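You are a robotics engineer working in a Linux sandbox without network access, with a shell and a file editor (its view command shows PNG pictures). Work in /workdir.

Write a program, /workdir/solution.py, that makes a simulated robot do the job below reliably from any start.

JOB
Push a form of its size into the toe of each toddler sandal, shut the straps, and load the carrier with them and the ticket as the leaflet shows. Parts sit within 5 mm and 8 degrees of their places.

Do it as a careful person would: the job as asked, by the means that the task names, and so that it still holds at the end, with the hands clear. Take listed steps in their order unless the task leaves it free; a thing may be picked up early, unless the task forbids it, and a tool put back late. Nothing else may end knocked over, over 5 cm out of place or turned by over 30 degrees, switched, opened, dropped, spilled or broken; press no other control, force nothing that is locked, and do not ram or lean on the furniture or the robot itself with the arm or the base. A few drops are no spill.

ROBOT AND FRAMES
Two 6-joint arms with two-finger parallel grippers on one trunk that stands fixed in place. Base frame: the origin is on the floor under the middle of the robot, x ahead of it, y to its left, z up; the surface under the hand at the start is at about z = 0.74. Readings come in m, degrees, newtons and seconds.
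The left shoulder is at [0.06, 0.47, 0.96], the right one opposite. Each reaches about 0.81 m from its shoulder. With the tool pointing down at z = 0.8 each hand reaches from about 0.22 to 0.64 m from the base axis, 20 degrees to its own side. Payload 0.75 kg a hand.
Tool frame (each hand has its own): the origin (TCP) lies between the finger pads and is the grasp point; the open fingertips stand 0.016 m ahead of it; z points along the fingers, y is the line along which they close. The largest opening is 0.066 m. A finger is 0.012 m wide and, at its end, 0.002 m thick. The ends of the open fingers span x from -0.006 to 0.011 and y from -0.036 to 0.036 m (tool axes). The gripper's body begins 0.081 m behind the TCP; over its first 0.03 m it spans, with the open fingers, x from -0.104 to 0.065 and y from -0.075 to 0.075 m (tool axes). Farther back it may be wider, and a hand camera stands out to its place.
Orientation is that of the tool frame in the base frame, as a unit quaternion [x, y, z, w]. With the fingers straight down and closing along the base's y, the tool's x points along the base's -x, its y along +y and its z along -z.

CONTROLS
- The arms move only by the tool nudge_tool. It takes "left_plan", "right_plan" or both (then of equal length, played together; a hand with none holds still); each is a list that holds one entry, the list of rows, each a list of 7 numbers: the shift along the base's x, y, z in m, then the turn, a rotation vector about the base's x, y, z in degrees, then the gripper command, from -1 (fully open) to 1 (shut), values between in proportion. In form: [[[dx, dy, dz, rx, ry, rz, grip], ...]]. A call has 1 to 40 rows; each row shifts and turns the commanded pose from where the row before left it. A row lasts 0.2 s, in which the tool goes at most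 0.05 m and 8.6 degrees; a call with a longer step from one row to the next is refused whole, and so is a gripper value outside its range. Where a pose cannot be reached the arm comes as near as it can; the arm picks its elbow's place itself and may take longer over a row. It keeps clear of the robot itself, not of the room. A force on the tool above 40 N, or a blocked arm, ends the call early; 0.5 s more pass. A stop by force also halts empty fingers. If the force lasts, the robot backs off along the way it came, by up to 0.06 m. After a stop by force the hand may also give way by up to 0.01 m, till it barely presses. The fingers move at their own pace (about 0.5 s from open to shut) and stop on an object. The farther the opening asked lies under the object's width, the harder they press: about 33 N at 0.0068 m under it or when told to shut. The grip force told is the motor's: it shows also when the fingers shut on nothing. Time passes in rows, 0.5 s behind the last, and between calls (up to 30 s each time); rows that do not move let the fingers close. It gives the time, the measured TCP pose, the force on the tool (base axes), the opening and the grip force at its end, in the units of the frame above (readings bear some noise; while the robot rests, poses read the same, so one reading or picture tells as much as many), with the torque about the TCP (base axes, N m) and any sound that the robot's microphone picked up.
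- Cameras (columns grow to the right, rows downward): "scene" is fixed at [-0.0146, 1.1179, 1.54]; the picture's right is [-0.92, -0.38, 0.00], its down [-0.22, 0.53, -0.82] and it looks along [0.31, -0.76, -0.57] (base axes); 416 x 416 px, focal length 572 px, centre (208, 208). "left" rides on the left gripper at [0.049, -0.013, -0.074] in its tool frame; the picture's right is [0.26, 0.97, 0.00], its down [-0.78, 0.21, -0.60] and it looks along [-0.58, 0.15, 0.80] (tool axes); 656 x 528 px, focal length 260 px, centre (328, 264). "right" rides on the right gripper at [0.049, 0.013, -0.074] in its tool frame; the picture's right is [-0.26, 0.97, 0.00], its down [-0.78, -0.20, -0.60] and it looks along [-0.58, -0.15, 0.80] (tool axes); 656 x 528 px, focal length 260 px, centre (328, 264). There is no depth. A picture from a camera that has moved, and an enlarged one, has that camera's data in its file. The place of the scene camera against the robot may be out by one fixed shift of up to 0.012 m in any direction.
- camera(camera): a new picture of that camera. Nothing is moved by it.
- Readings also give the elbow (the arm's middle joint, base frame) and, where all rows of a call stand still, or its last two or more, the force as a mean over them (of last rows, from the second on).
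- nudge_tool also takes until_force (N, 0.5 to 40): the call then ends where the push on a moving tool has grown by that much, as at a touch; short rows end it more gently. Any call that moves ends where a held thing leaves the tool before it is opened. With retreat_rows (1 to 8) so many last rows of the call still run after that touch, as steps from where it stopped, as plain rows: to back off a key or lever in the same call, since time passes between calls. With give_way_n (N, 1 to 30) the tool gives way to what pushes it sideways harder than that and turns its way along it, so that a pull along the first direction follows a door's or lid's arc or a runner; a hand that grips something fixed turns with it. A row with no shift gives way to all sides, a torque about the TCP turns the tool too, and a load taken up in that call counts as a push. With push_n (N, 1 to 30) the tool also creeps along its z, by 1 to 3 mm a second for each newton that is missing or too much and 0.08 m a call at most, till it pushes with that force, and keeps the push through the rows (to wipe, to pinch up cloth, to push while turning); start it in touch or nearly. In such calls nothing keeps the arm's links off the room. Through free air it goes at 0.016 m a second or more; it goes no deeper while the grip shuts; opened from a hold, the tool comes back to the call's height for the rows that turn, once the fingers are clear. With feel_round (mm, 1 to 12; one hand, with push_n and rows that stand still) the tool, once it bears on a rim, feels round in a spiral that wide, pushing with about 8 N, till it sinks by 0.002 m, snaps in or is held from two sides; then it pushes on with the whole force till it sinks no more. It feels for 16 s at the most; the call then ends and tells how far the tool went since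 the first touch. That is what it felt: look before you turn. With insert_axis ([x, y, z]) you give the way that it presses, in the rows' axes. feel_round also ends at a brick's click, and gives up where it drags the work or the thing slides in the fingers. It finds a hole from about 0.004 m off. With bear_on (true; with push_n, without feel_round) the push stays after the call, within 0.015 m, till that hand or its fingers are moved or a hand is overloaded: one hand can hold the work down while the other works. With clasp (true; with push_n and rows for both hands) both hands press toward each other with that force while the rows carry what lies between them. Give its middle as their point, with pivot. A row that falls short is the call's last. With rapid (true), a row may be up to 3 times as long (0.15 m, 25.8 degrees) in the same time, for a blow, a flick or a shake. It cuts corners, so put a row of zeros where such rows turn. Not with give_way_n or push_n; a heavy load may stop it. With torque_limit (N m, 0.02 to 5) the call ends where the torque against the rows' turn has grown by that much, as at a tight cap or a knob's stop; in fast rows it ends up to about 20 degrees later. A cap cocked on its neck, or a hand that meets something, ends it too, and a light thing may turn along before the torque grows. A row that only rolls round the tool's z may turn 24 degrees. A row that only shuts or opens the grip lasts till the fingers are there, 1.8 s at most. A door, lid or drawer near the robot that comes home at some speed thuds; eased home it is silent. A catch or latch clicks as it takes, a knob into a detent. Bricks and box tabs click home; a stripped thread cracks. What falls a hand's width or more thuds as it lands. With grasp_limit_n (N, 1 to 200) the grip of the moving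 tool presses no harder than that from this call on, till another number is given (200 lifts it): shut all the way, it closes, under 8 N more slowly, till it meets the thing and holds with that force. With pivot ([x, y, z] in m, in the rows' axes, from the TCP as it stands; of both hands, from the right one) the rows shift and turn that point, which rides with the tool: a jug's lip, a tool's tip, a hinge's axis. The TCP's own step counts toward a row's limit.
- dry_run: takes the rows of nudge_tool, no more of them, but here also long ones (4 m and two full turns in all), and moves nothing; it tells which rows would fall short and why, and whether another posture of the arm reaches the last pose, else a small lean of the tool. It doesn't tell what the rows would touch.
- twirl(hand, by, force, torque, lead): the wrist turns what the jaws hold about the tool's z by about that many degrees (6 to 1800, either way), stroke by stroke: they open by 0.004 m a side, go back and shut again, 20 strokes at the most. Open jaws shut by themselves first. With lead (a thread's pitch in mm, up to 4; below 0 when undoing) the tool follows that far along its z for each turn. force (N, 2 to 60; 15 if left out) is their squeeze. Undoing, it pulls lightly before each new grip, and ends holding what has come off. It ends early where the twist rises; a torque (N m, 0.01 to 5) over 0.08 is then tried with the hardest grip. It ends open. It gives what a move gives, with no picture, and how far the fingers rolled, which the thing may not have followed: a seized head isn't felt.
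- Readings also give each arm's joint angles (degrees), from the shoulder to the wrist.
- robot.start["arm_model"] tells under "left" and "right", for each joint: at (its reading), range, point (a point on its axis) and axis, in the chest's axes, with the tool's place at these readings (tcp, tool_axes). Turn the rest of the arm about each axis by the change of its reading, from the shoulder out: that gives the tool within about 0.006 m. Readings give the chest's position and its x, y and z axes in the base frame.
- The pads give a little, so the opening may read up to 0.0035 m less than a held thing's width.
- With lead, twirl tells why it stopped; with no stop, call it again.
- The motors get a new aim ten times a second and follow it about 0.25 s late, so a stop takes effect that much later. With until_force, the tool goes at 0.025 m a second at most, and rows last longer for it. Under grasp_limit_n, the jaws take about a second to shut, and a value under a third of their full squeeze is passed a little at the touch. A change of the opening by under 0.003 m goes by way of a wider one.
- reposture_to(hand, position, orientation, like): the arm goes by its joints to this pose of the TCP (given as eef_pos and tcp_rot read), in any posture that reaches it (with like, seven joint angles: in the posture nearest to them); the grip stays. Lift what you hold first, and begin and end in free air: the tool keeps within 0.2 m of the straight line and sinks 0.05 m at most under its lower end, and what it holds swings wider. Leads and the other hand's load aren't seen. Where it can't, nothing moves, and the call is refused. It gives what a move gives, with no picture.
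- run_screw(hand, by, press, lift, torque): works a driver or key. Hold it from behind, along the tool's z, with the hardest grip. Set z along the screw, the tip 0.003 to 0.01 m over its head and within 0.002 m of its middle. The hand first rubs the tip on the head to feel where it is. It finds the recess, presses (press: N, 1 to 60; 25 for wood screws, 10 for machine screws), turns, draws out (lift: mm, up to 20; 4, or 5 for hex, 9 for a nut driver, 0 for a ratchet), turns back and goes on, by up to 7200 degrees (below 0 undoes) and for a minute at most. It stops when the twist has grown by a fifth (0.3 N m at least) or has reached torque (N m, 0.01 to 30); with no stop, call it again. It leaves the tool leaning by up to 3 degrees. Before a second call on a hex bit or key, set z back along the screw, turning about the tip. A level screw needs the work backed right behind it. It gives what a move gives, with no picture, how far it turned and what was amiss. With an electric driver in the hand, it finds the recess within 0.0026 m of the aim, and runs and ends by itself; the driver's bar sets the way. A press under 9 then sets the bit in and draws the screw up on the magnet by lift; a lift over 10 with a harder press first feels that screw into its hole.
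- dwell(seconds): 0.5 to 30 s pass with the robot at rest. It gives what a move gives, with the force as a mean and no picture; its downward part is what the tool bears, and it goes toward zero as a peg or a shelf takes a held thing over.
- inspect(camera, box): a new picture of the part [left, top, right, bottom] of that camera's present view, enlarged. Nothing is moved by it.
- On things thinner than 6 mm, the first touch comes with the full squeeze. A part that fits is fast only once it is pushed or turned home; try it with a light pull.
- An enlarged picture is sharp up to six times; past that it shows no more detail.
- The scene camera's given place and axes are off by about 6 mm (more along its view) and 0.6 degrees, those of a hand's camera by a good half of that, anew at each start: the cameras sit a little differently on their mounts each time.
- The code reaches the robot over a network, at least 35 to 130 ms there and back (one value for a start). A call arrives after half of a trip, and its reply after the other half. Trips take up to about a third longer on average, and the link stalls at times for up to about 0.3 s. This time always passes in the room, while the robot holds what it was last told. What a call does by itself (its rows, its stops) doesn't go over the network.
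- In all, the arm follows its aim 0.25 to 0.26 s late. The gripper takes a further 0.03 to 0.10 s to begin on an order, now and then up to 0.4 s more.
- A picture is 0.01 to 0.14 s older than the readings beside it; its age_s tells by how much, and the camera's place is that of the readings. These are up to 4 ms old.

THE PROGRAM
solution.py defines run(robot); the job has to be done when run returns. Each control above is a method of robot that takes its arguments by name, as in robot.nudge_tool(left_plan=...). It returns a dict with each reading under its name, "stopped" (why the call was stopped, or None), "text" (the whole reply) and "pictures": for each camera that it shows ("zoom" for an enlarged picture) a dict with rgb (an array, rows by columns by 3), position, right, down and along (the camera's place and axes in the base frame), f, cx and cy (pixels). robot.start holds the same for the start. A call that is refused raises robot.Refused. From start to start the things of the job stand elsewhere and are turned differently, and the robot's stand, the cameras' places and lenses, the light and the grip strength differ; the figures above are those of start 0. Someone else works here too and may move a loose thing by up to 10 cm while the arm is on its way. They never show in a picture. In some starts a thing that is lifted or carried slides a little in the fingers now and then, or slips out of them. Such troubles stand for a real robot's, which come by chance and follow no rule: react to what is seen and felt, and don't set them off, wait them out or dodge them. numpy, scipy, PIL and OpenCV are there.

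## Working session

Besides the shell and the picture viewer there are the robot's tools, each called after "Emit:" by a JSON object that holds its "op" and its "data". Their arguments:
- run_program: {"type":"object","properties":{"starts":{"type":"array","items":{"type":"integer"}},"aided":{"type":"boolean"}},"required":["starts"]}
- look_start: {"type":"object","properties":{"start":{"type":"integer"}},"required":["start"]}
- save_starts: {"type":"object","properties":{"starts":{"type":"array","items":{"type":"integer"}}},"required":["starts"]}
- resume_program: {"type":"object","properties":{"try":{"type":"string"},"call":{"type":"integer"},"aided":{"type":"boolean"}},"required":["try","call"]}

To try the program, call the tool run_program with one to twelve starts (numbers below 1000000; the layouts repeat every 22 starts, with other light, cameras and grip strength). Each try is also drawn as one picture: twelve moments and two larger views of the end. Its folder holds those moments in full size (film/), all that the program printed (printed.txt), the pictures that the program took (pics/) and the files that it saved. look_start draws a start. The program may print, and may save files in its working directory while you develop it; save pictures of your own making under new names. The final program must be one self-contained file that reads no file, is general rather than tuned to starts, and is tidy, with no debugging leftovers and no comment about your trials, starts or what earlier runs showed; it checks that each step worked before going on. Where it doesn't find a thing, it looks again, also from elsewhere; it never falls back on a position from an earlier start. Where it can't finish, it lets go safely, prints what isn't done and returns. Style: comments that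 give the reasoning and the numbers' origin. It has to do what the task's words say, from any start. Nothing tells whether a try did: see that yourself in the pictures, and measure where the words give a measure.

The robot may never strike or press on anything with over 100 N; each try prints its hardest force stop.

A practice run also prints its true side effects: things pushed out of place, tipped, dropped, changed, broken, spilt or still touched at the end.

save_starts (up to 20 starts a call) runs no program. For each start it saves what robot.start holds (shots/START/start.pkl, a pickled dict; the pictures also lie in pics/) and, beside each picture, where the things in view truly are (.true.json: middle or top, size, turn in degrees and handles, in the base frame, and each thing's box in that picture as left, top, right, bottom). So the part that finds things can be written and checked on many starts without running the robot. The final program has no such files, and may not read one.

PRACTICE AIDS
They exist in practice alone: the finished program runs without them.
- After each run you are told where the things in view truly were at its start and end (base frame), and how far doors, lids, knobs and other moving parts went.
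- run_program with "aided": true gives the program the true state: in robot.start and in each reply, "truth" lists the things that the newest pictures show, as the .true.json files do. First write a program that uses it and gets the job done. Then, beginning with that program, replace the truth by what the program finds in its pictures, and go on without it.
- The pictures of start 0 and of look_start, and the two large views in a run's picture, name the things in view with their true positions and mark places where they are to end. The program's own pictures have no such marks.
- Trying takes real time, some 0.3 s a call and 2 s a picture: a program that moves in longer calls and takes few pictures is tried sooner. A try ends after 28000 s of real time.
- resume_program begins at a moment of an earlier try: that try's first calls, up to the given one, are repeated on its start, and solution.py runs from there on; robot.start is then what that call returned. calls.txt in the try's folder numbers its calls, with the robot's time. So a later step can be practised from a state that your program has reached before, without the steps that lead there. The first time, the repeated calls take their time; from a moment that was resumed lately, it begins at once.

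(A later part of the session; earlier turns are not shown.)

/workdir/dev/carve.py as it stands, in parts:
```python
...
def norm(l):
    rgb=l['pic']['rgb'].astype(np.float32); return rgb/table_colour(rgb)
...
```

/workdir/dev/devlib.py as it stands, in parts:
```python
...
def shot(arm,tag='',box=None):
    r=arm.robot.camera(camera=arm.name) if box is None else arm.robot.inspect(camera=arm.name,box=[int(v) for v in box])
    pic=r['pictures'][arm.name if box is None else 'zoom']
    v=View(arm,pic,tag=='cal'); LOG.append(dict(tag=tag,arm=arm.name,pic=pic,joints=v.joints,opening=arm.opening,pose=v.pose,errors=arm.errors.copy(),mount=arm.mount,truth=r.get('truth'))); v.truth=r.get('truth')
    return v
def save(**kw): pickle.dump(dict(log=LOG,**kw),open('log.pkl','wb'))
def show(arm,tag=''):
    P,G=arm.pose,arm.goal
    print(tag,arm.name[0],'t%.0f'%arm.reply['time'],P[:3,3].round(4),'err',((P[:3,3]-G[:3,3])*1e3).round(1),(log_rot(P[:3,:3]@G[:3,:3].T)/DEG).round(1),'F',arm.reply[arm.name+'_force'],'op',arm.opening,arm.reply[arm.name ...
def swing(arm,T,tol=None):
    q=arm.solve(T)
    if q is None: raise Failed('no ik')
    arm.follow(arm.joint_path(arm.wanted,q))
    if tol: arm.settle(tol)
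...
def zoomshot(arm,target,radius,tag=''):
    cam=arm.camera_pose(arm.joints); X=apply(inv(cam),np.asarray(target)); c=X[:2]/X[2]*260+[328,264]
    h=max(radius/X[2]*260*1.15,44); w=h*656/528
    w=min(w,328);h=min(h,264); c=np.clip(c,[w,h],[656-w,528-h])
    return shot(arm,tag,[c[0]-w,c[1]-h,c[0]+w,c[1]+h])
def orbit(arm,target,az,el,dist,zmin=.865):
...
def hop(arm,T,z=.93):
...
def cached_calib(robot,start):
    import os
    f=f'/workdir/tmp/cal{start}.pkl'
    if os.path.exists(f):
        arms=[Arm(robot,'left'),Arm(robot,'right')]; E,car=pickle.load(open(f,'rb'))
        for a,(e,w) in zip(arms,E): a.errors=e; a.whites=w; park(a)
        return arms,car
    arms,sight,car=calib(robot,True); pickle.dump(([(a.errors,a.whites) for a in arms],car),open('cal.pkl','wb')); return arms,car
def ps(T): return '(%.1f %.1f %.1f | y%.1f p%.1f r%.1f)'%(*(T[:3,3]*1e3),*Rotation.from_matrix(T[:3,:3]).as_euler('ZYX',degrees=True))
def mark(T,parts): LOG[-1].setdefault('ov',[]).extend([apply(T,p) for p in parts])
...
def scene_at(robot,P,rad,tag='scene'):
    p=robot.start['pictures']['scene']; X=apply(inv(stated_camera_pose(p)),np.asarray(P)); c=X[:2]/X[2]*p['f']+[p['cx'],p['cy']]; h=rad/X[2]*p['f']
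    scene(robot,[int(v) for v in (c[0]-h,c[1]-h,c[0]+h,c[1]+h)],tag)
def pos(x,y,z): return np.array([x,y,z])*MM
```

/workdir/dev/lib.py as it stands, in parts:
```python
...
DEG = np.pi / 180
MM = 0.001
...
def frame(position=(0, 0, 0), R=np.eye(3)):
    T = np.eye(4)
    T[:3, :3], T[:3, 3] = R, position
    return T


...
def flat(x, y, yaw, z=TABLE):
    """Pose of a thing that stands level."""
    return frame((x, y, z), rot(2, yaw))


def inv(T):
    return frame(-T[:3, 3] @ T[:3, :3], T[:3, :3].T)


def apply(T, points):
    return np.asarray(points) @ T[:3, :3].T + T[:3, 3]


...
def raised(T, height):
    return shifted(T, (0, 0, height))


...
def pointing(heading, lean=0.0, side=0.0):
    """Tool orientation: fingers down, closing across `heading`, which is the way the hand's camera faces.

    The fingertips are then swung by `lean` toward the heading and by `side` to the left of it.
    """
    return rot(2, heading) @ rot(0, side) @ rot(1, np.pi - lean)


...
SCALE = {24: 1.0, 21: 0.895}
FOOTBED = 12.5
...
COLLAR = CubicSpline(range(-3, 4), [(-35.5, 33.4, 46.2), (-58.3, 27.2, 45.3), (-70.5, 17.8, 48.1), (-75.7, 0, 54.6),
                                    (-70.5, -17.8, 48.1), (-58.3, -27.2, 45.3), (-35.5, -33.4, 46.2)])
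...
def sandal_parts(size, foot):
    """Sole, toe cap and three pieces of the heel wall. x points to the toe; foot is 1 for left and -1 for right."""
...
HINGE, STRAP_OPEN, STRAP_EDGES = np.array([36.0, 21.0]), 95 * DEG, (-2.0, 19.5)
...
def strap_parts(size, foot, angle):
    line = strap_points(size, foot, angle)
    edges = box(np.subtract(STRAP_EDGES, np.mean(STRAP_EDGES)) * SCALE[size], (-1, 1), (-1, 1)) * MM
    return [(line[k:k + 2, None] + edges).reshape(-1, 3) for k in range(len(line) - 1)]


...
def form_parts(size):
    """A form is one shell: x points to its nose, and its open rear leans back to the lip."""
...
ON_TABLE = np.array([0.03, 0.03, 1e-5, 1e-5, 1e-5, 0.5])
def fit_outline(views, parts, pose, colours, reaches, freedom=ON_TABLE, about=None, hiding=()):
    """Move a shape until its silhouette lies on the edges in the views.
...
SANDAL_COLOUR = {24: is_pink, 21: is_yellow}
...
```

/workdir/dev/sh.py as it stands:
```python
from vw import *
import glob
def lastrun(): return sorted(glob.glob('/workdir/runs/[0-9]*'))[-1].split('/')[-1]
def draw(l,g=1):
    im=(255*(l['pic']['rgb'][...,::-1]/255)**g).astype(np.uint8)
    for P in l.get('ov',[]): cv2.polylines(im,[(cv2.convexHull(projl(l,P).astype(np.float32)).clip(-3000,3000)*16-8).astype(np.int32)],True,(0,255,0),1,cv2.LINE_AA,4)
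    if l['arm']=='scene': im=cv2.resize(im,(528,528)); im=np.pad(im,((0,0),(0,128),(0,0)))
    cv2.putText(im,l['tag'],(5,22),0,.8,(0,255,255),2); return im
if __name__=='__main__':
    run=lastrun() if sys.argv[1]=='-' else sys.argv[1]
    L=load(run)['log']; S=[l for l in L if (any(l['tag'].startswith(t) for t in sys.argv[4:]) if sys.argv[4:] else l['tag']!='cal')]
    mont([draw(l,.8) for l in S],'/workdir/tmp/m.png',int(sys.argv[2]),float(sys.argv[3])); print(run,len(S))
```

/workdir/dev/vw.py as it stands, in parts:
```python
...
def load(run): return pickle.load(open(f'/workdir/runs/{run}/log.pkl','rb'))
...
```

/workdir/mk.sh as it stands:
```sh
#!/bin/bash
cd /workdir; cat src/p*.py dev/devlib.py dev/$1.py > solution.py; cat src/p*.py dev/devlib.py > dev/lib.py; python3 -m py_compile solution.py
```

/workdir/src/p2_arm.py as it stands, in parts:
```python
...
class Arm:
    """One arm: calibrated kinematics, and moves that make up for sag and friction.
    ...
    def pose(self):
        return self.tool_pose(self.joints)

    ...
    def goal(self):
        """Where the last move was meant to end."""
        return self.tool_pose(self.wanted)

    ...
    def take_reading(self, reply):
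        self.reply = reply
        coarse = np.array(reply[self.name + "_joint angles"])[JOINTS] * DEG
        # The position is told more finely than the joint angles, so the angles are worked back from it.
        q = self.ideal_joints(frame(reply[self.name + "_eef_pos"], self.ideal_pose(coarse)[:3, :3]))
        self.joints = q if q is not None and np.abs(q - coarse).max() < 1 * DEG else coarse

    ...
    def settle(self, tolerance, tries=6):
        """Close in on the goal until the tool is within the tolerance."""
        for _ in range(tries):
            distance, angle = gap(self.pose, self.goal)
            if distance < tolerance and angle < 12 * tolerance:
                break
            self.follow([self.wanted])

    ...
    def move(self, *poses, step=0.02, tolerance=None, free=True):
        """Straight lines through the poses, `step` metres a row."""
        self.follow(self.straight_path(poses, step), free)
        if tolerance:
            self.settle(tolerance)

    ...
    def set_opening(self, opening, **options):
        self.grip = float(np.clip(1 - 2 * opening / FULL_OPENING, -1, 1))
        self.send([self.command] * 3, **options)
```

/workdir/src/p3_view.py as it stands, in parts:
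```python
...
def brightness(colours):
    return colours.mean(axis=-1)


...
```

View /workdir/tmp/m.png

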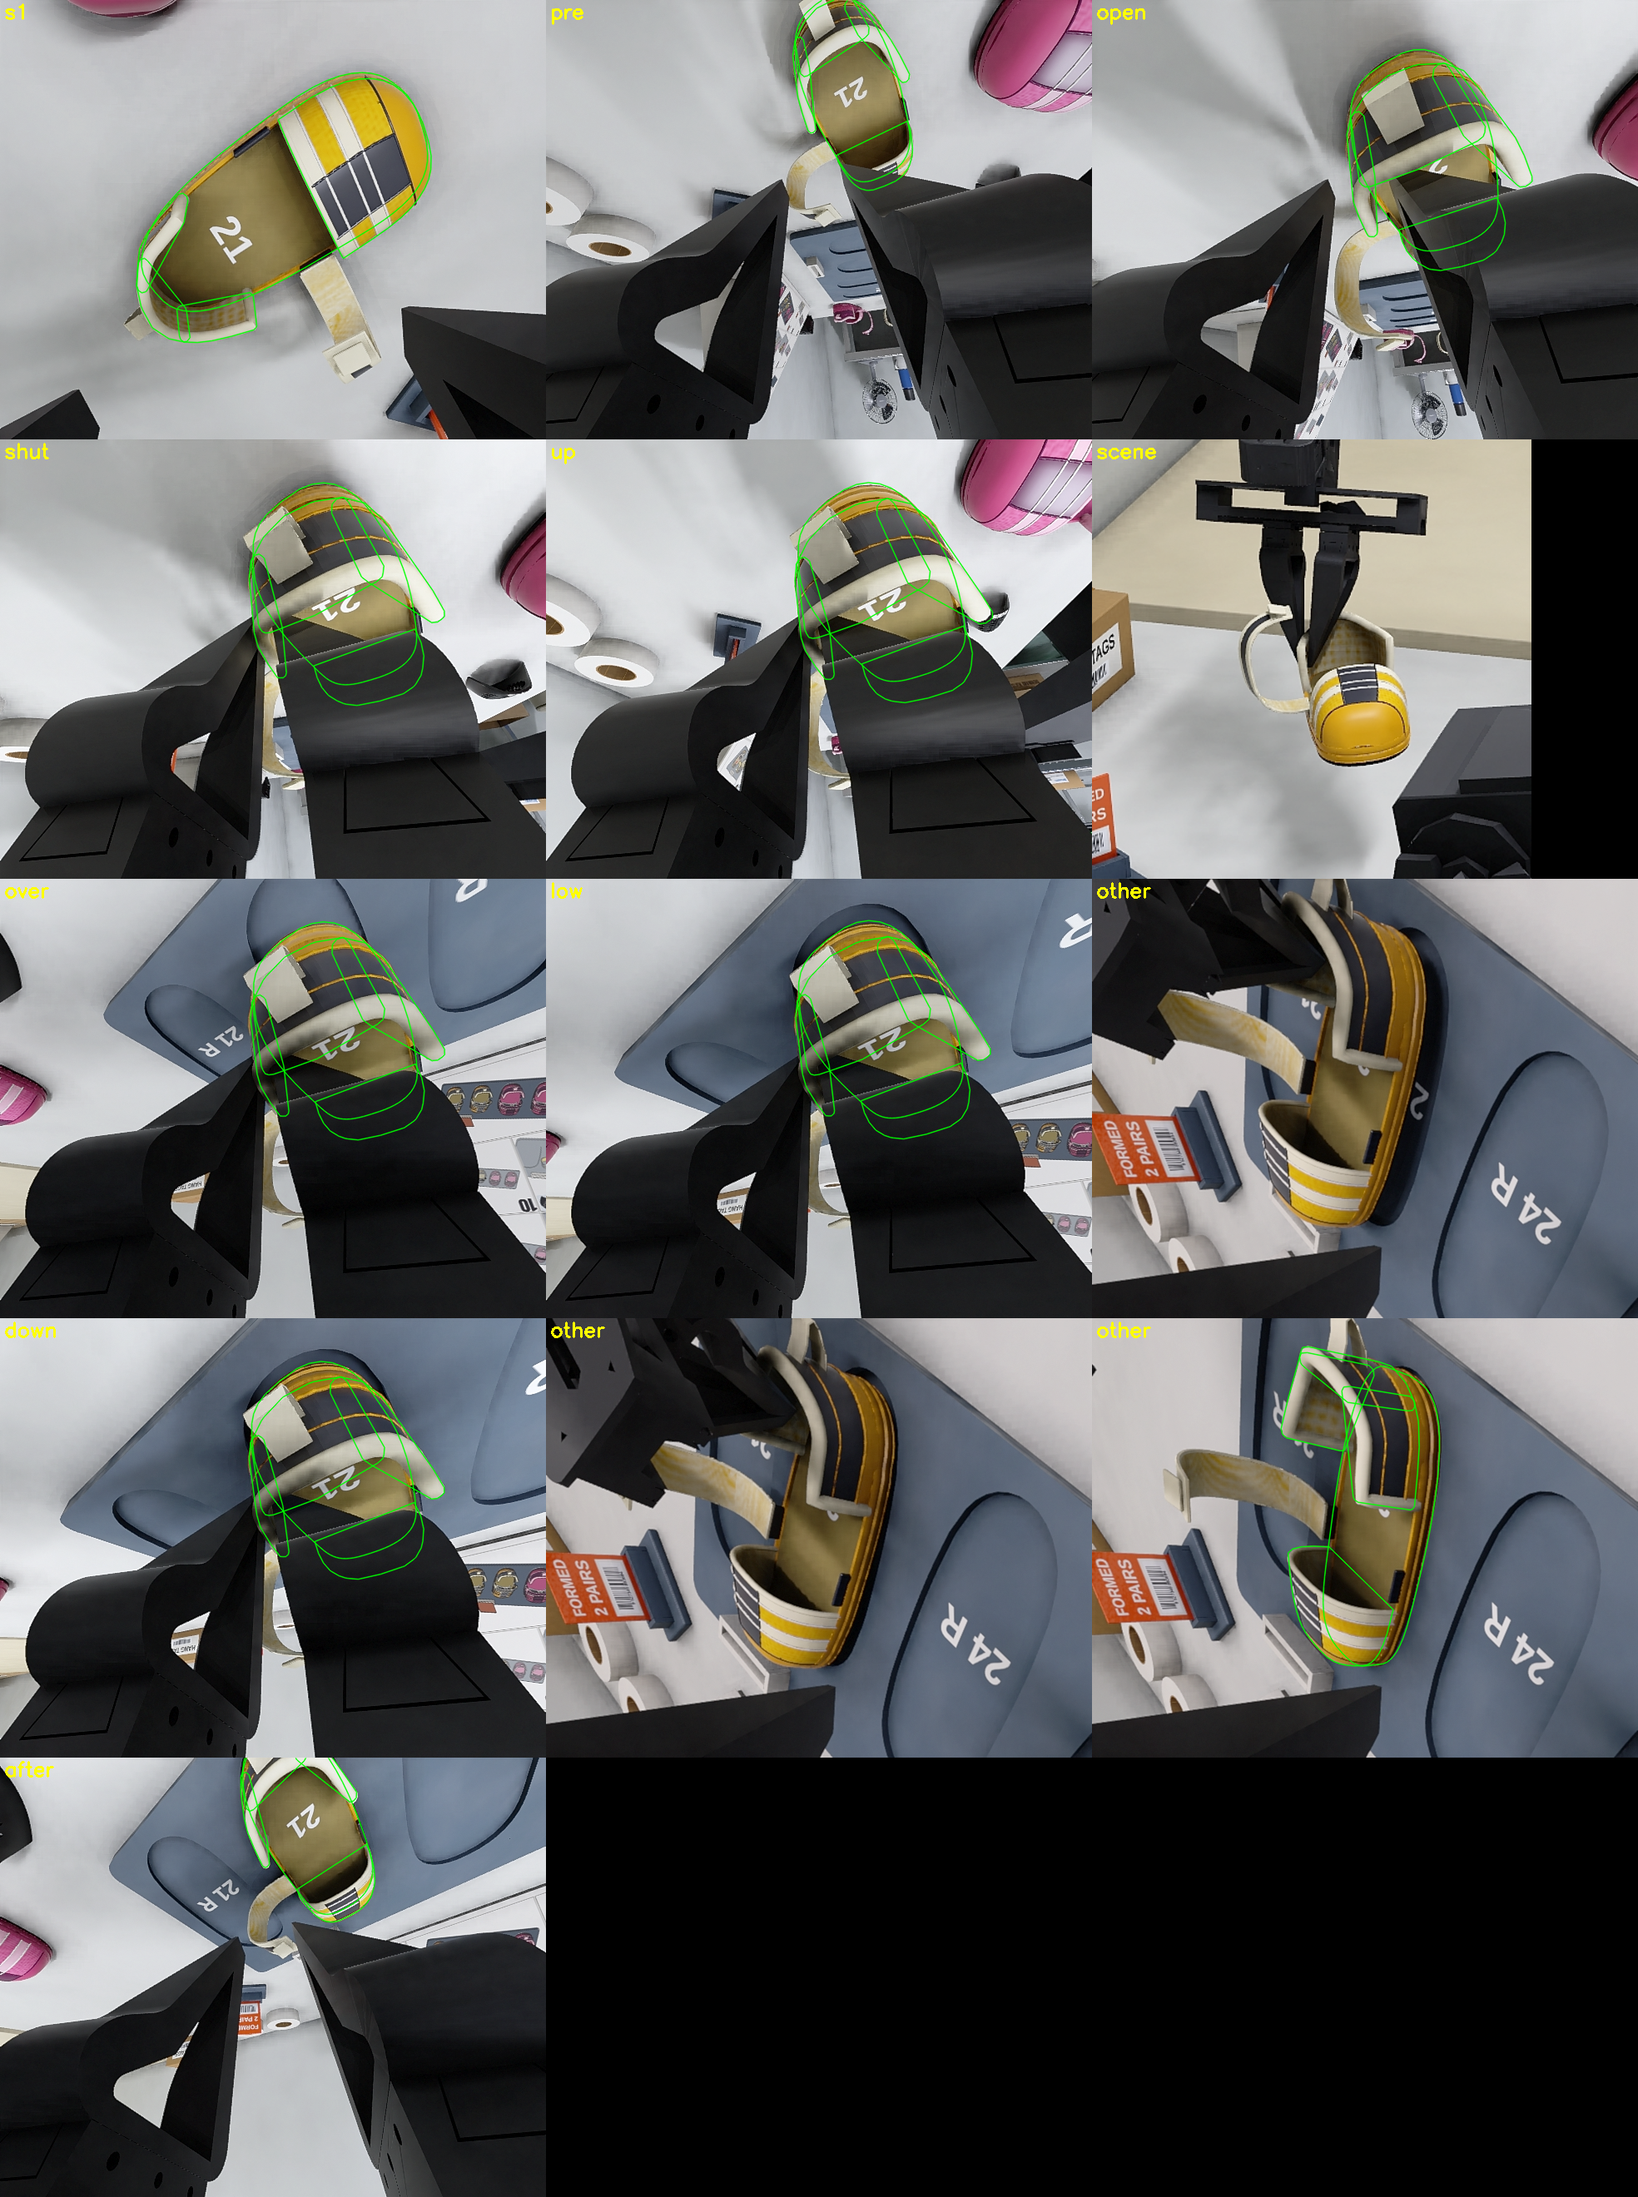

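```bash
cd /workdir && cat >> dev/devlib.py <<'E'
class Counting:
    def __init__(s,robot,n=0): s.__dict__.update(r=robot,n=n,start=robot.start,Refused=robot.Refused)
    def __getattr__(s,k):
        if k.startswith('__'): raise AttributeError(k)
        f=getattr(s.r,k)
        def g(*a,**kw):
            s.n+=1; return f(*a,**kw)
        return g
class _P(pickle.Pickler):
    def persistent_id(s,o):
        if isinstance(o,Counting): return 'robot'
        if isinstance(o,type) and globals().get(o.__name__) is o and o.__module__==Arm.__module__: return 'c:'+o.__name__
        if callable(o) and getattr(o,'__globals__',None) is globals() and o.__name__ in globals(): return 'c:'+o.__name__
def checkpoint(robot,state,tag=''):
    with open(f'ck{robot.n}.pkl','wb') as f: _P(f).dump(state)
    print('CHECKPOINT',robot.n,tag)
def restore(robot,run,n):
    class U(pickle.Unpickler):
        def persistent_load(s,k): return robot if k=='robot' else globals()[k[2:]]
    robot.n=n; robot.start=pickle.load(open(f"/workdir/shots/{int(run.split('start')[1])%22}/start.pkl",'rb')); return U(open(f'/workdir/runs/{run}/ck{n}.pkl','rb')).load()
def locate(arm,parts,T,colours,rad,tag,hid=lambda T:[],freedom=ON_TABLE):
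    v=zoomshot(arm,apply(T,pos(0,0,20)),rad,tag); T2,sh,ln=fit_outline([v],parts,T,colours,(10,5,3,2),hiding=hid(T),freedom=freedom); mark(T2,parts); print(tag,ps(T),ps(T2),round(sh,2),ln); return T2
def inhand(arm,tag,T,parts,col,hid=lambda T:[],fr=np.r_[[.004]*3,[.1]*3]):
    v=shot(arm,tag); T2,sh,ln=fit_outline([v],parts,T,col,(8,5,3,2),freedom=fr,about=v.tool,hiding=hid(T)); mark(T2,parts); print(tag,'rel',ps(inv(T)@T2),'abs',ps(T2),round(sh,2),round(ln,3)); return inv(T2)@v.tool
def tip_pose(p,R): return frame(np.asarray(p)-16*MM*R[:,2],R)
def wall_grasp(size,side,lean,back=False,x=-2.6,depth=19):
    p=COLLAR(side*x)*SCALE[size]
    return tip_pose(p*MM-[0,0,(depth-3)*MM],pointing(side*18.5*DEG+(np.pi if back else 0),lean))
E
cat > dev/e6.py <<'E'
def run(robot):
  robot=Counting(robot)
  try:
    arms,car=cached_calib(robot,8); L,R=arms; C=car[0]
    size,foot=21,1; parts=sandal_parts(size,foot); col=(SANDAL_COLOUR[size],is_ground); k=SCALE[size]
    S=flat(.5266,-.3455,106.8*DEG); hid=lambda T:[apply(T,p) for p in strap_parts(size,foot,STRAP_OPEN)]
    pocket=C@frame(pos(-20.2,-58,7))
    G=wall_grasp(size,-1,20*DEG); R.set_opening(.026)
    hop(R,raised(S@G,.08)); R.move(raised(S@G,.02)); R.settle(.001); R.move(S@G,step=.006,tolerance=.0008); show(R,'at')
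    R.set_opening(0); R.move(raised(S@G,.1),step=.015); show(R,'up'); G2=inhand(R,'up',R.pose@inv(G),parts,col,hid)
    swing(R,raised(pocket@G,.07)); R.move(raised(pocket@G,.012),step=.012,tolerance=.0008); show(R,'low')
    R.move(raised(pocket@G,-.002),step=.004,free=False); show(R,'down'); shot(R,'down')
    R.set_opening(.024); R.move(raised(R.goal,.1),step=.015); S=R.pose@inv(inhand(R,'after',pocket,parts,col,hid)); print(ps(inv(C)@S))
    F=flat(.3576,-.2043,111*DEG); fp=form_parts(size); fcol=(is_dark,lambda c:brightness(c)>.4)
    hop(L,orbit(L,pocket[:3,3],110*DEG,40*DEG,.36)); look=lambda t:zoomshot(L,apply(pocket,pos(0,0,30)),.09,t)
    checkpoint(robot,(arms,C,pocket),'seated')
    G=tip_pose(pos(5*k,0,8),pointing(0,30*DEG)); R.set_opening(.06)
    hop(R,raised(F@G,.07)); R.move(raised(F@G,.02),tolerance=.001); R.move(F@G,step=.006,tolerance=.0008); show(R,'at'); inhand(R,'fopen',F,fp,fcol)
    R.set_opening(0); show(R,'shut'); G1=inhand(R,'fshut',F,fp,fcol)
    R.move(raised(F@G,.12),step=.015); show(R,'up'); G1=inhand(R,'fup',R.pose@inv(G1),fp,fcol); scene_at(robot,R.pose[:3,3],.08)
    at=lambda nose,e:pocket@frame(pos((nose-37.5)*k,0,FOOTBED*k+e))@G
    swing(R,at(15,70)); R.move(at(16,38),tolerance=.001); look('f38'); G1=inhand(R,'f38',R.pose@inv(G1),fp,fcol)
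    checkpoint(robot,(arms,C,pocket,G),'form over')
    for nose,e in (18,22),(26,12),(35,3),(38,0):
        R.move(at(nose,e),step=.004,free=False); show(R,'in'); look('f%d'%e)
    shot(R,'in'); R.set_opening(R.opening+.008); show(R,'rel'); look('rel')
    R.move(at(25,14),at(14,30),at(10,70),step=.008); look('out'); shot(R,'out')
    checkpoint(robot,(arms,C,pocket),'form in')
    R.set_opening(0)
    P=lambda x,z:pocket@tip_pose(pos(x*k,0,z*k),pointing(0,30*DEG))
    R.move(P(-58,70),P(-50,42),step=.008,tolerance=.001); look('push0')
    for x in (-30,-20,-12,-8,-4,0,4,8):
        R.move(P(x,42),step=.004,free=False); show(R,'push%d'%x)
        if x in(-20,-4,8): look('push%d'%x)
        if np.linalg.norm(R.pose[:3,3]-R.goal[:3,3])>.006: break
    R.move(P(-20,44),P(-30,90),step=.008); look('pushed'); shot(R,'pushed')
    checkpoint(robot,(arms,C,pocket),'pushed')
  finally: save()
E
./mk.sh e6
```

```text
(no output)
```

Emit:
{"op": "run_program", "data": {"starts": [8]}}

```text
start 8: the program crashed; ended at 83 s after 35 calls; force stops 0; side effects: none; picture: runs/013_start8/film.png
truly, at the start (base frame, m): sandal carrier middle [0.529, 0.026, 0.754], turned -88.0 degrees; pink left toddler sandal middle [0.36, -0.358, 0.77], turned -102.0 degrees; large toe form middle [0.312, 0.182, 0.757], turned -159.0 degrees; pink right toddler sandal middle [0.604, 0.385, 0.77], turned 19.0 degrees; large toe form middle [0.344, -0.052, 0.757], turned 15.0 degrees; yellow left toddler sandal middle [0.529, -0.352, 0.767], turned 17.0 degrees; small toe form middle [0.311, 0.048, 0.756], turned 176.0 degrees; yellow right toddler sandal middle [0.408, 0.395, 0.767], turned -174.0 degrees; small toe form middle [0.359, -0.205, 0.756], turned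 21.0 degrees; lot ticket middle [0.689, -0.251, 0.785], turned -125.0 degrees; pink left toddler sandal strap middle [0.362, -0.424, 0.797], turned to 95.1 degrees (shut 0.0, open 125.0); yellow left toddler sandal strap middle [0.58, -0.322, 0.791], turned to 95.0 degrees (shut 0.0, open 125.0); yellow right toddler sandal strap middle [0.465, 0.387, 0.79], turned to 95.1 degrees (shut 0.0, open 125.0)
truly, at the end (base frame, m): sandal carrier middle [0.529, 0.026, 0.754], turned -88.0 degrees; pink left toddler sandal middle [0.36, -0.358, 0.77], turned -102.0 degrees; large toe form middle [0.312, 0.182, 0.757], turned -159.0 degrees; pink right toddler sandal middle [0.604, 0.385, 0.77], turned 19.0 degrees; large toe form middle [0.344, -0.052, 0.757], turned 15.0 degrees; yellow left toddler sandal middle [0.505, -0.032, 0.775], turned -87.0 degrees; small toe form middle [0.311, 0.048, 0.756], turned 176.0 degrees; yellow right toddler sandal middle [0.408, 0.395, 0.767], turned -174.0 degrees; small toe form middle [0.361, -0.21, 0.756], turned 21.0 degrees; lot ticket middle [0.689, -0.251, 0.785], turned -125.0 degrees; yellow left toddler sandal strap middle [0.521, -0.089, 0.799], turned to 95.8 degrees (shut 0.0, open 125.0); pink left toddler sandal strap middle [0.362, -0.424, 0.797], turned to 95.1 degrees (shut 0.0, open 125.0); pink right toddler sandal strap middle [0.539, 0.378, 0.796], turned to 95.1 degrees (shut 0.0, open 125.0); yellow right toddler sandal strap middle [0.465, 0.387, 0.79], turned to 95.1 degrees (shut 0.0, open 125.0); leaflet middle [0.802, 0.081, 0.873], turned -93.0 degrees
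truly, parts that move: pink left toddler sandal strap turns from 0 (shut) to 125 (open) degrees: 95.1 at the start, 95.1 to 95.1 on the way, 95.1 at the end; yellow left toddler sandal strap turns from 0 (shut) to 125 (open) degrees: 95 at the start, 95 to 95.8 on the way, 95.8 at the end; yellow right toddler sandal strap turns from 0 (shut) to 125 (open) degrees: 95.1 at the start, 95.1 to 95.1 on the way, 95.1 at the end; pink right toddler sandal strap turns from 0 (shut) to 125 (open) degrees: 95.1 at the start, 95.1 to 95.1 on the way, 95.1 at the end
op 0.0263 0.1 []
up r t40 [ 0.5648 -0.3839  0.8805] err [ 0.  -1.2  0.4] [ 0.1 -0.3  0.2] F [-0.2, 1.1, -7.9] op 0.0046 33.4 []
up rel (-0.9 1.6 4.0 | y0.5 p-0.3 r2.6) abs (525.4 -348.1 844.3 | y107.5 p-0.3 r2.2) 0.72 0.282
low r t50 [ 0.4634 -0.0595  0.7991] err [ 0.2 -0.  -0. ] [ 0.1 -0.1 -0.3] F [11.8, 16.3, -4.5] op 0.0046 33.5 []
down r t52 [ 0.4624 -0.0612  0.7866] err [-0.8 -1.7  1.5] [-0.4  0.3 -0. ] F [-7.5, -8.0, 6.9] op 0.0046 33.3 []
after rel (-1.2 0.6 3.1 | y1.5 p-0.7 r-0.3) abs (507.9 -31.9 750.1 | y3.0 p-0.7 r-0.3) 0.48 0.484
(-21.2 -57.6 10.0 | y1.6 p-0.7 r-0.4)
CHECKPOINT 25 seated
at r t80 [ 0.3586 -0.2082  0.7616] err [-0.3 -0.6 -0.2] [ 0.2  0.2 -0.1] F [-7.7, -3.9, 5.0] op 0.0604 0.0 []
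fopen rel (-1.7 0.5 -2.0 | y0.1 p0.4 r-0.1) abs (357.8 -206.1 738.0 | y111.1 p0.4 r-0.1) 0.26 0.164
shut r t82 [ 0.3591 -0.2077  0.7623] err [ 0.3 -0.1  0.4] [ 0.2  0.1 -0.1] F [-5.3, -1.9, 8.0] op 0.0409 32.9 []
fshut rel (0.8 0.4 -1.4 | y0.5 p-2.3 r-3.1) abs (356.9 -203.7 738.6 | y111.5 p-2.3 r-3.1) 0.35 0.15
  NOTE t83 ['stopped in row 4 (right hand): the held thing left the tool; the commanded pose is now the measured one'] {'stopped': 'stopped in row 4 (right hand): the held thing left the tool; the commanded pose is now the measured one', 'stopped in row 4 (right hand)': 'the held thing left the tool; the commanded pose is now the measured one'}
Traceback (most recent call last):
  File "solution.py", line 882, in run
    R.move(raised(F@G,.12),step=.015); show(R,'up'); G1=inhand(R,'fup',R.pose@inv(G1),fp,fcol); scene_at(robot,R.pose[:3,3],.08)
    ~~~~~~^^^^^^^^^^^^^^^^^^^^^^^^^^^
  File "solution.py", line 311, in move
    self.follow(self.straight_path(poses, step), free)
    ~~~~~~~~~~~^^^^^^^^^^^^^^^^^^^^^^^^^^^^^^^^^^^^^^^
  File "solution.py", line 813, in follow
    _follow(self,path,free,**kw)
    ~~~~~~~^^^^^^^^^^^^^^^^^^^^^
  File "solution.py", line 283, in follow
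    self.send(commands + commands[-1:], **options)
    ~~~~~~~~~^^^^^^^^^^^^^^^^^^^^^^^^^^^^^^^^^^^^^
  File "solution.py", line 261, in send
    raise Failed(f"the {self.name} arm was stopped: {reply['stopped']}")
<run_path>.Failed: the right arm was stopped: stopped in row 4 (right hand): the held thing left the tool; the commanded pose is now the measured one
```

```bash
cd /workdir/dev && python3 sh.py - 3 1; cat ../runs/013_start8/calls.txt | tail -14
```

```text
013_start8 5
22 55.6 s nudge_tool
23 55.7 s camera
24 63.8 s nudge_tool
25 64.8 s nudge_tool
26 66.2 s nudge_tool
27 67.4 s nudge_tool
28 75.4 s nudge_tool
29 77.0 s nudge_tool
30 78.5 s nudge_tool
31 80.1 s nudge_tool
32 80.2 s camera
33 81.6 s nudge_tool
34 81.7 s camera
35 83.1 s nudge_tool
```

View /workdir/tmp/m.png

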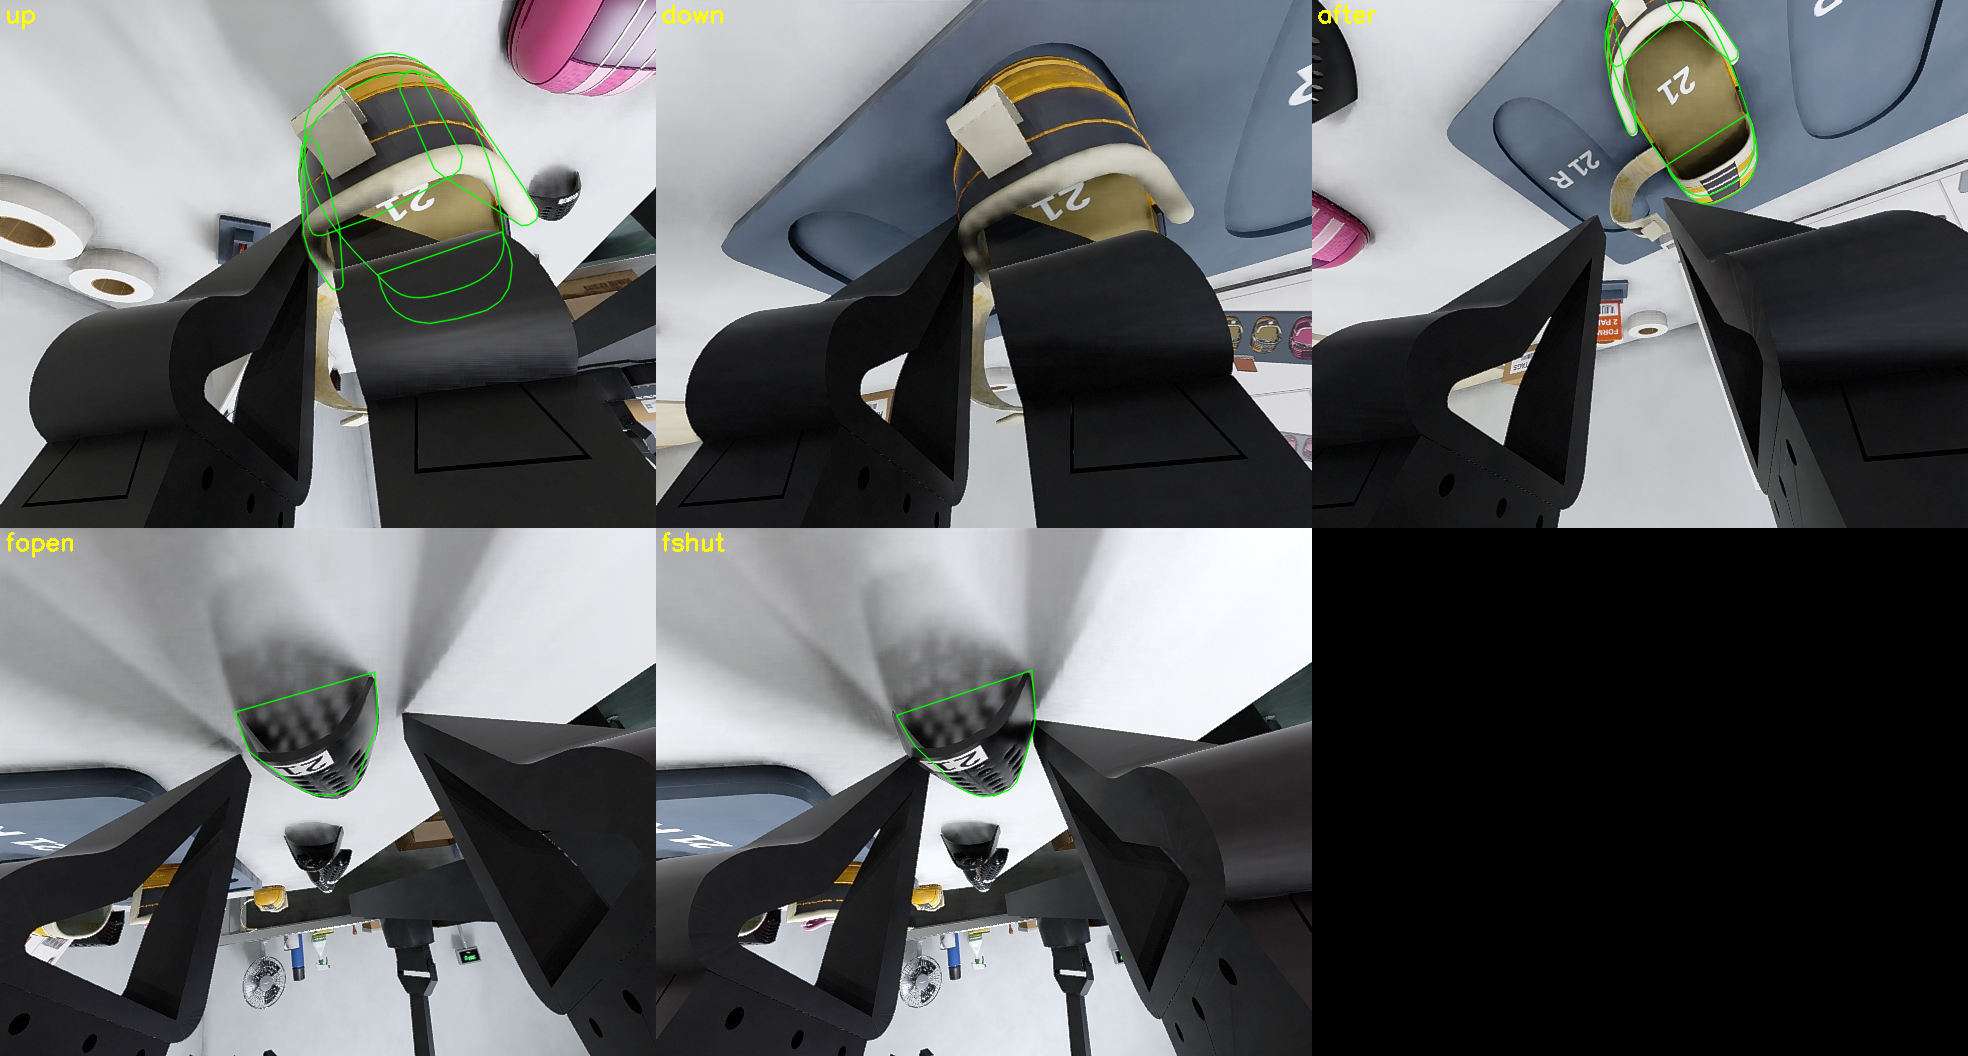

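```bash
cd /workdir && cat > dev/e7.py <<'E'
def run(robot):
  robot=Counting(robot)
  try:
    arms,car=cached_calib(robot,8); L,R=arms; C=car[0]
    size=21; k=SCALE[size]
    F=flat(.3576,-.2043,111*DEG); fp=form_parts(size); fcol=(is_dark,lambda c:brightness(c)>.45)
    for lean,gx,gz,force in [(0,-10,3,200),(0,-10,3,5),(30,-8,5,200),(30,-8,5,5),(30,-8,5,12),(30,5,5,5),(15,0,4,10),(0,5,4,10)]:
        R.set_opening(.06,grasp_limit_n=force); tag='%d %d %d %d'%(lean,gx,gz,force); print('----',tag)
        hop(R,orbit(R,F[:3,3],200*DEG,75*DEG,.22),.86); F=locate(R,fp,F,fcol,.06,'loc')
        G=tip_pose(pos(gx*k,0,gz),pointing(0,lean*DEG))
        hop(R,raised(F@G,.05),.83); R.move(raised(F@G,.012),tolerance=.001); R.move(F@G,step=.006,tolerance=.0008); show(R,'at')
        R.set_opening(0); show(R,'shut')
        try:
            R.move(raised(F@G,.012),step=.004); show(R,'up'); inhand(R,tag,R.pose@inv(G),fp,fcol)
            for i in range(2):
                R.take_reading(robot.dwell(seconds=6)); show(R,'dwell')
            inhand(R,tag+' late',R.pose@inv(G),fp,fcol)
            R.move(raised(F@G,.001),step=.004)
        except Failed as e: print(e)
        R.set_opening(.06); R.move(raised(R.goal,.06))
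  finally: save()
E
./mk.sh e7
```

```text
(no output)
```

Emit:
{"op": "run_program", "data": {"starts": [8]}}

```text
start 8: the program ran to its end; ended at 303 s after 163 calls; force stops 3, the hardest at 43 N; side effects: none; picture: runs/014_start8/film.png
truly, at the start (base frame, m): sandal carrier middle [0.529, 0.026, 0.754], turned -88.0 degrees; pink left toddler sandal middle [0.36, -0.358, 0.77], turned -102.0 degrees; large toe form middle [0.312, 0.182, 0.757], turned -159.0 degrees; pink right toddler sandal middle [0.604, 0.385, 0.77], turned 19.0 degrees; large toe form middle [0.344, -0.052, 0.757], turned 15.0 degrees; yellow left toddler sandal middle [0.529, -0.352, 0.767], turned 17.0 degrees; small toe form middle [0.311, 0.048, 0.756], turned 176.0 degrees; yellow right toddler sandal middle [0.408, 0.395, 0.767], turned -174.0 degrees; small toe form middle [0.359, -0.205, 0.756], turned 21.0 degrees; lot ticket middle [0.689, -0.251, 0.785], turned -125.0 degrees; pink left toddler sandal strap middle [0.362, -0.424, 0.797], turned to 95.1 degrees (shut 0.0, open 125.0); yellow left toddler sandal strap middle [0.58, -0.322, 0.791], turned to 95.0 degrees (shut 0.0, open 125.0); yellow right toddler sandal strap middle [0.465, 0.387, 0.79], turned to 95.1 degrees (shut 0.0, open 125.0)
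truly, at the end (base frame, m): sandal carrier middle [0.529, 0.026, 0.754], turned -88.0 degrees; large toe form middle [0.312, 0.182, 0.757], turned -159.0 degrees; pink right toddler sandal middle [0.604, 0.385, 0.77], turned 19.0 degrees; large toe form middle [0.344, -0.052, 0.757], turned 15.0 degrees; yellow left toddler sandal middle [0.529, -0.352, 0.767], turned 17.0 degrees; small toe form middle [0.311, 0.048, 0.756], turned 176.0 degrees; yellow right toddler sandal middle [0.408, 0.395, 0.767], turned -174.0 degrees; small toe form middle [0.375, -0.194, 0.756], turned 17.0 degrees; lot ticket middle [0.689, -0.251, 0.785], turned -125.0 degrees; yellow left toddler sandal strap middle [0.58, -0.322, 0.791], turned to 95.0 degrees (shut 0.0, open 125.0); yellow right toddler sandal strap middle [0.465, 0.387, 0.79], turned to 95.1 degrees (shut 0.0, open 125.0); ticket stand middle [0.689, -0.251, 0.752], turned -125.0 degrees; pink right toddler sandal strap middle [0.539, 0.378, 0.796], turned to 95.1 degrees (shut 0.0, open 125.0)
truly, parts that move: pink left toddler sandal strap turns from 0 (shut) to 125 (open) degrees: 95.1 at the start, 95.1 to 95.1 on the way, 95.1 at the end; yellow left toddler sandal strap turns from 0 (shut) to 125 (open) degrees: 95 at the start, 95 to 95 on the way, 95 at the end; yellow right toddler sandal strap turns from 0 (shut) to 125 (open) degrees: 95.1 at the start, 95.1 to 95.1 on the way, 95.1 at the end; pink right toddler sandal strap turns from 0 (shut) to 125 (open) degrees: 95.1 at the start, 95.1 to 95.1 on the way, 95.1 at the end
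stopped': None, 'stops so far': '3, the hardest at 43 N'}
loc (370.5 -194.9 740.0 | y106.1 p-0.0 r-0.0) (370.8 -192.2 740.0 | y106.7 p-0.0 r-0.0) 0.63 0.246
  NOTE t274 ['stops so far: 3, the hardest at 43 N'] {'stopped': None, 'stops so far': '3, the hardest at 43 N'}
  NOTE t275 ['stops so far: 3, the hardest at 43 N'] {'stopped': None, 'stops so far': '3, the hardest at 43 N'}
  NOTE t276 ['stops so far: 3, the hardest at 43 N'] {'stopped': None, 'stops so far': '3, the hardest at 43 N'}
  NOTE t277 ['stops so far: 3, the hardest at 43 N'] {'stopped': None, 'stops so far': '3, the hardest at 43 N'}
  NOTE t278 ['stops so far: 3, the hardest at 43 N'] {'stopped': None, 'stops so far': '3, the hardest at 43 N'}
  NOTE t280 ['stops so far: 3, the hardest at 43 N'] {'stopped': None, 'stops so far': '3, the hardest at 43 N'}
  NOTE t280 ['stops so far: 3, the hardest at 43 N'] {'stopped': None, 'stops so far': '3, the hardest at 43 N'}
at r t280 [ 0.3692 -0.1879  0.7604] err [-0.3  0.   0.4] [-0.1  0.3  0.1] F [-7.0, -6.1, 4.2] op 0.0595 0.1 []
  NOTE t283 ['stops so far: 3, the hardest at 43 N'] {'stopped': None, 'stops so far': '3, the hardest at 43 N'}
shut r t283 [ 0.3712 -0.1866  0.7605] err [1.7 1.3 0.5] [ 0.3 -0.4  0.1] F [0.8, 0.9, 2.8] op 0.0417 8.1 []
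  NOTE t285 ['stops so far: 3, the hardest at 43 N'] {'stopped': None, 'stops so far': '3, the hardest at 43 N'}
up r t285 [ 0.3702 -0.1879  0.7748] err [0.7 0.  2.8] [ 0.1 -0.2 -0. ] F [5.5, 5.9, -6.3] op 0.0417 8.8 []
0 5 4 10 rel (-0.2 -0.4 -0.8 | y-0.9 p-0.6 r0.8) abs (372.0 -192.3 754.0 | y105.8 p-0.6 r0.5) 0.82 0.158
  NOTE t292 ['stops so far: 3, the hardest at 43 N'] {'stopped': None, 'stops so far': '3, the hardest at 43 N'}
dwell r t292 [ 0.3704 -0.1879  0.7761] err [0.9 0.  4.1] [ 0.1 -0.3 -0. ] F [5.1, 4.5, -6.3] op 0.0417 7.9 []
  NOTE t298 ['stops so far: 3, the hardest at 43 N'] {'stopped': None, 'stops so far': '3, the hardest at 43 N'}
dwell r t298 [ 0.3704 -0.1877  0.7772] err [0.9 0.3 5.2] [ 0.2 -0.4 -0. ] F [3.7, 3.7, -5.4] op 0.0417 8.1 []
0 5 4 10 late rel (-0.5 -0.2 -1.1 | y-0.6 p-0.7 r1.2) abs (372.2 -192.3 756.1 | y106.0 p-0.8 r0.8) 0.78 0.158
  NOTE t300 ['stops so far: 3, the hardest at 43 N'] {'stopped': None, 'stops so far': '3, the hardest at 43 N'}
  NOTE t301 ['stops so far: 3, the hardest at 43 N'] {'stopped': None, 'stops so far': '3, the hardest at 43 N'}
  NOTE t302 ['stops so far: 3, the hardest at 43 N'] {'stopped': None, 'stops so far': '3, the hardest at 43 N'}
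```

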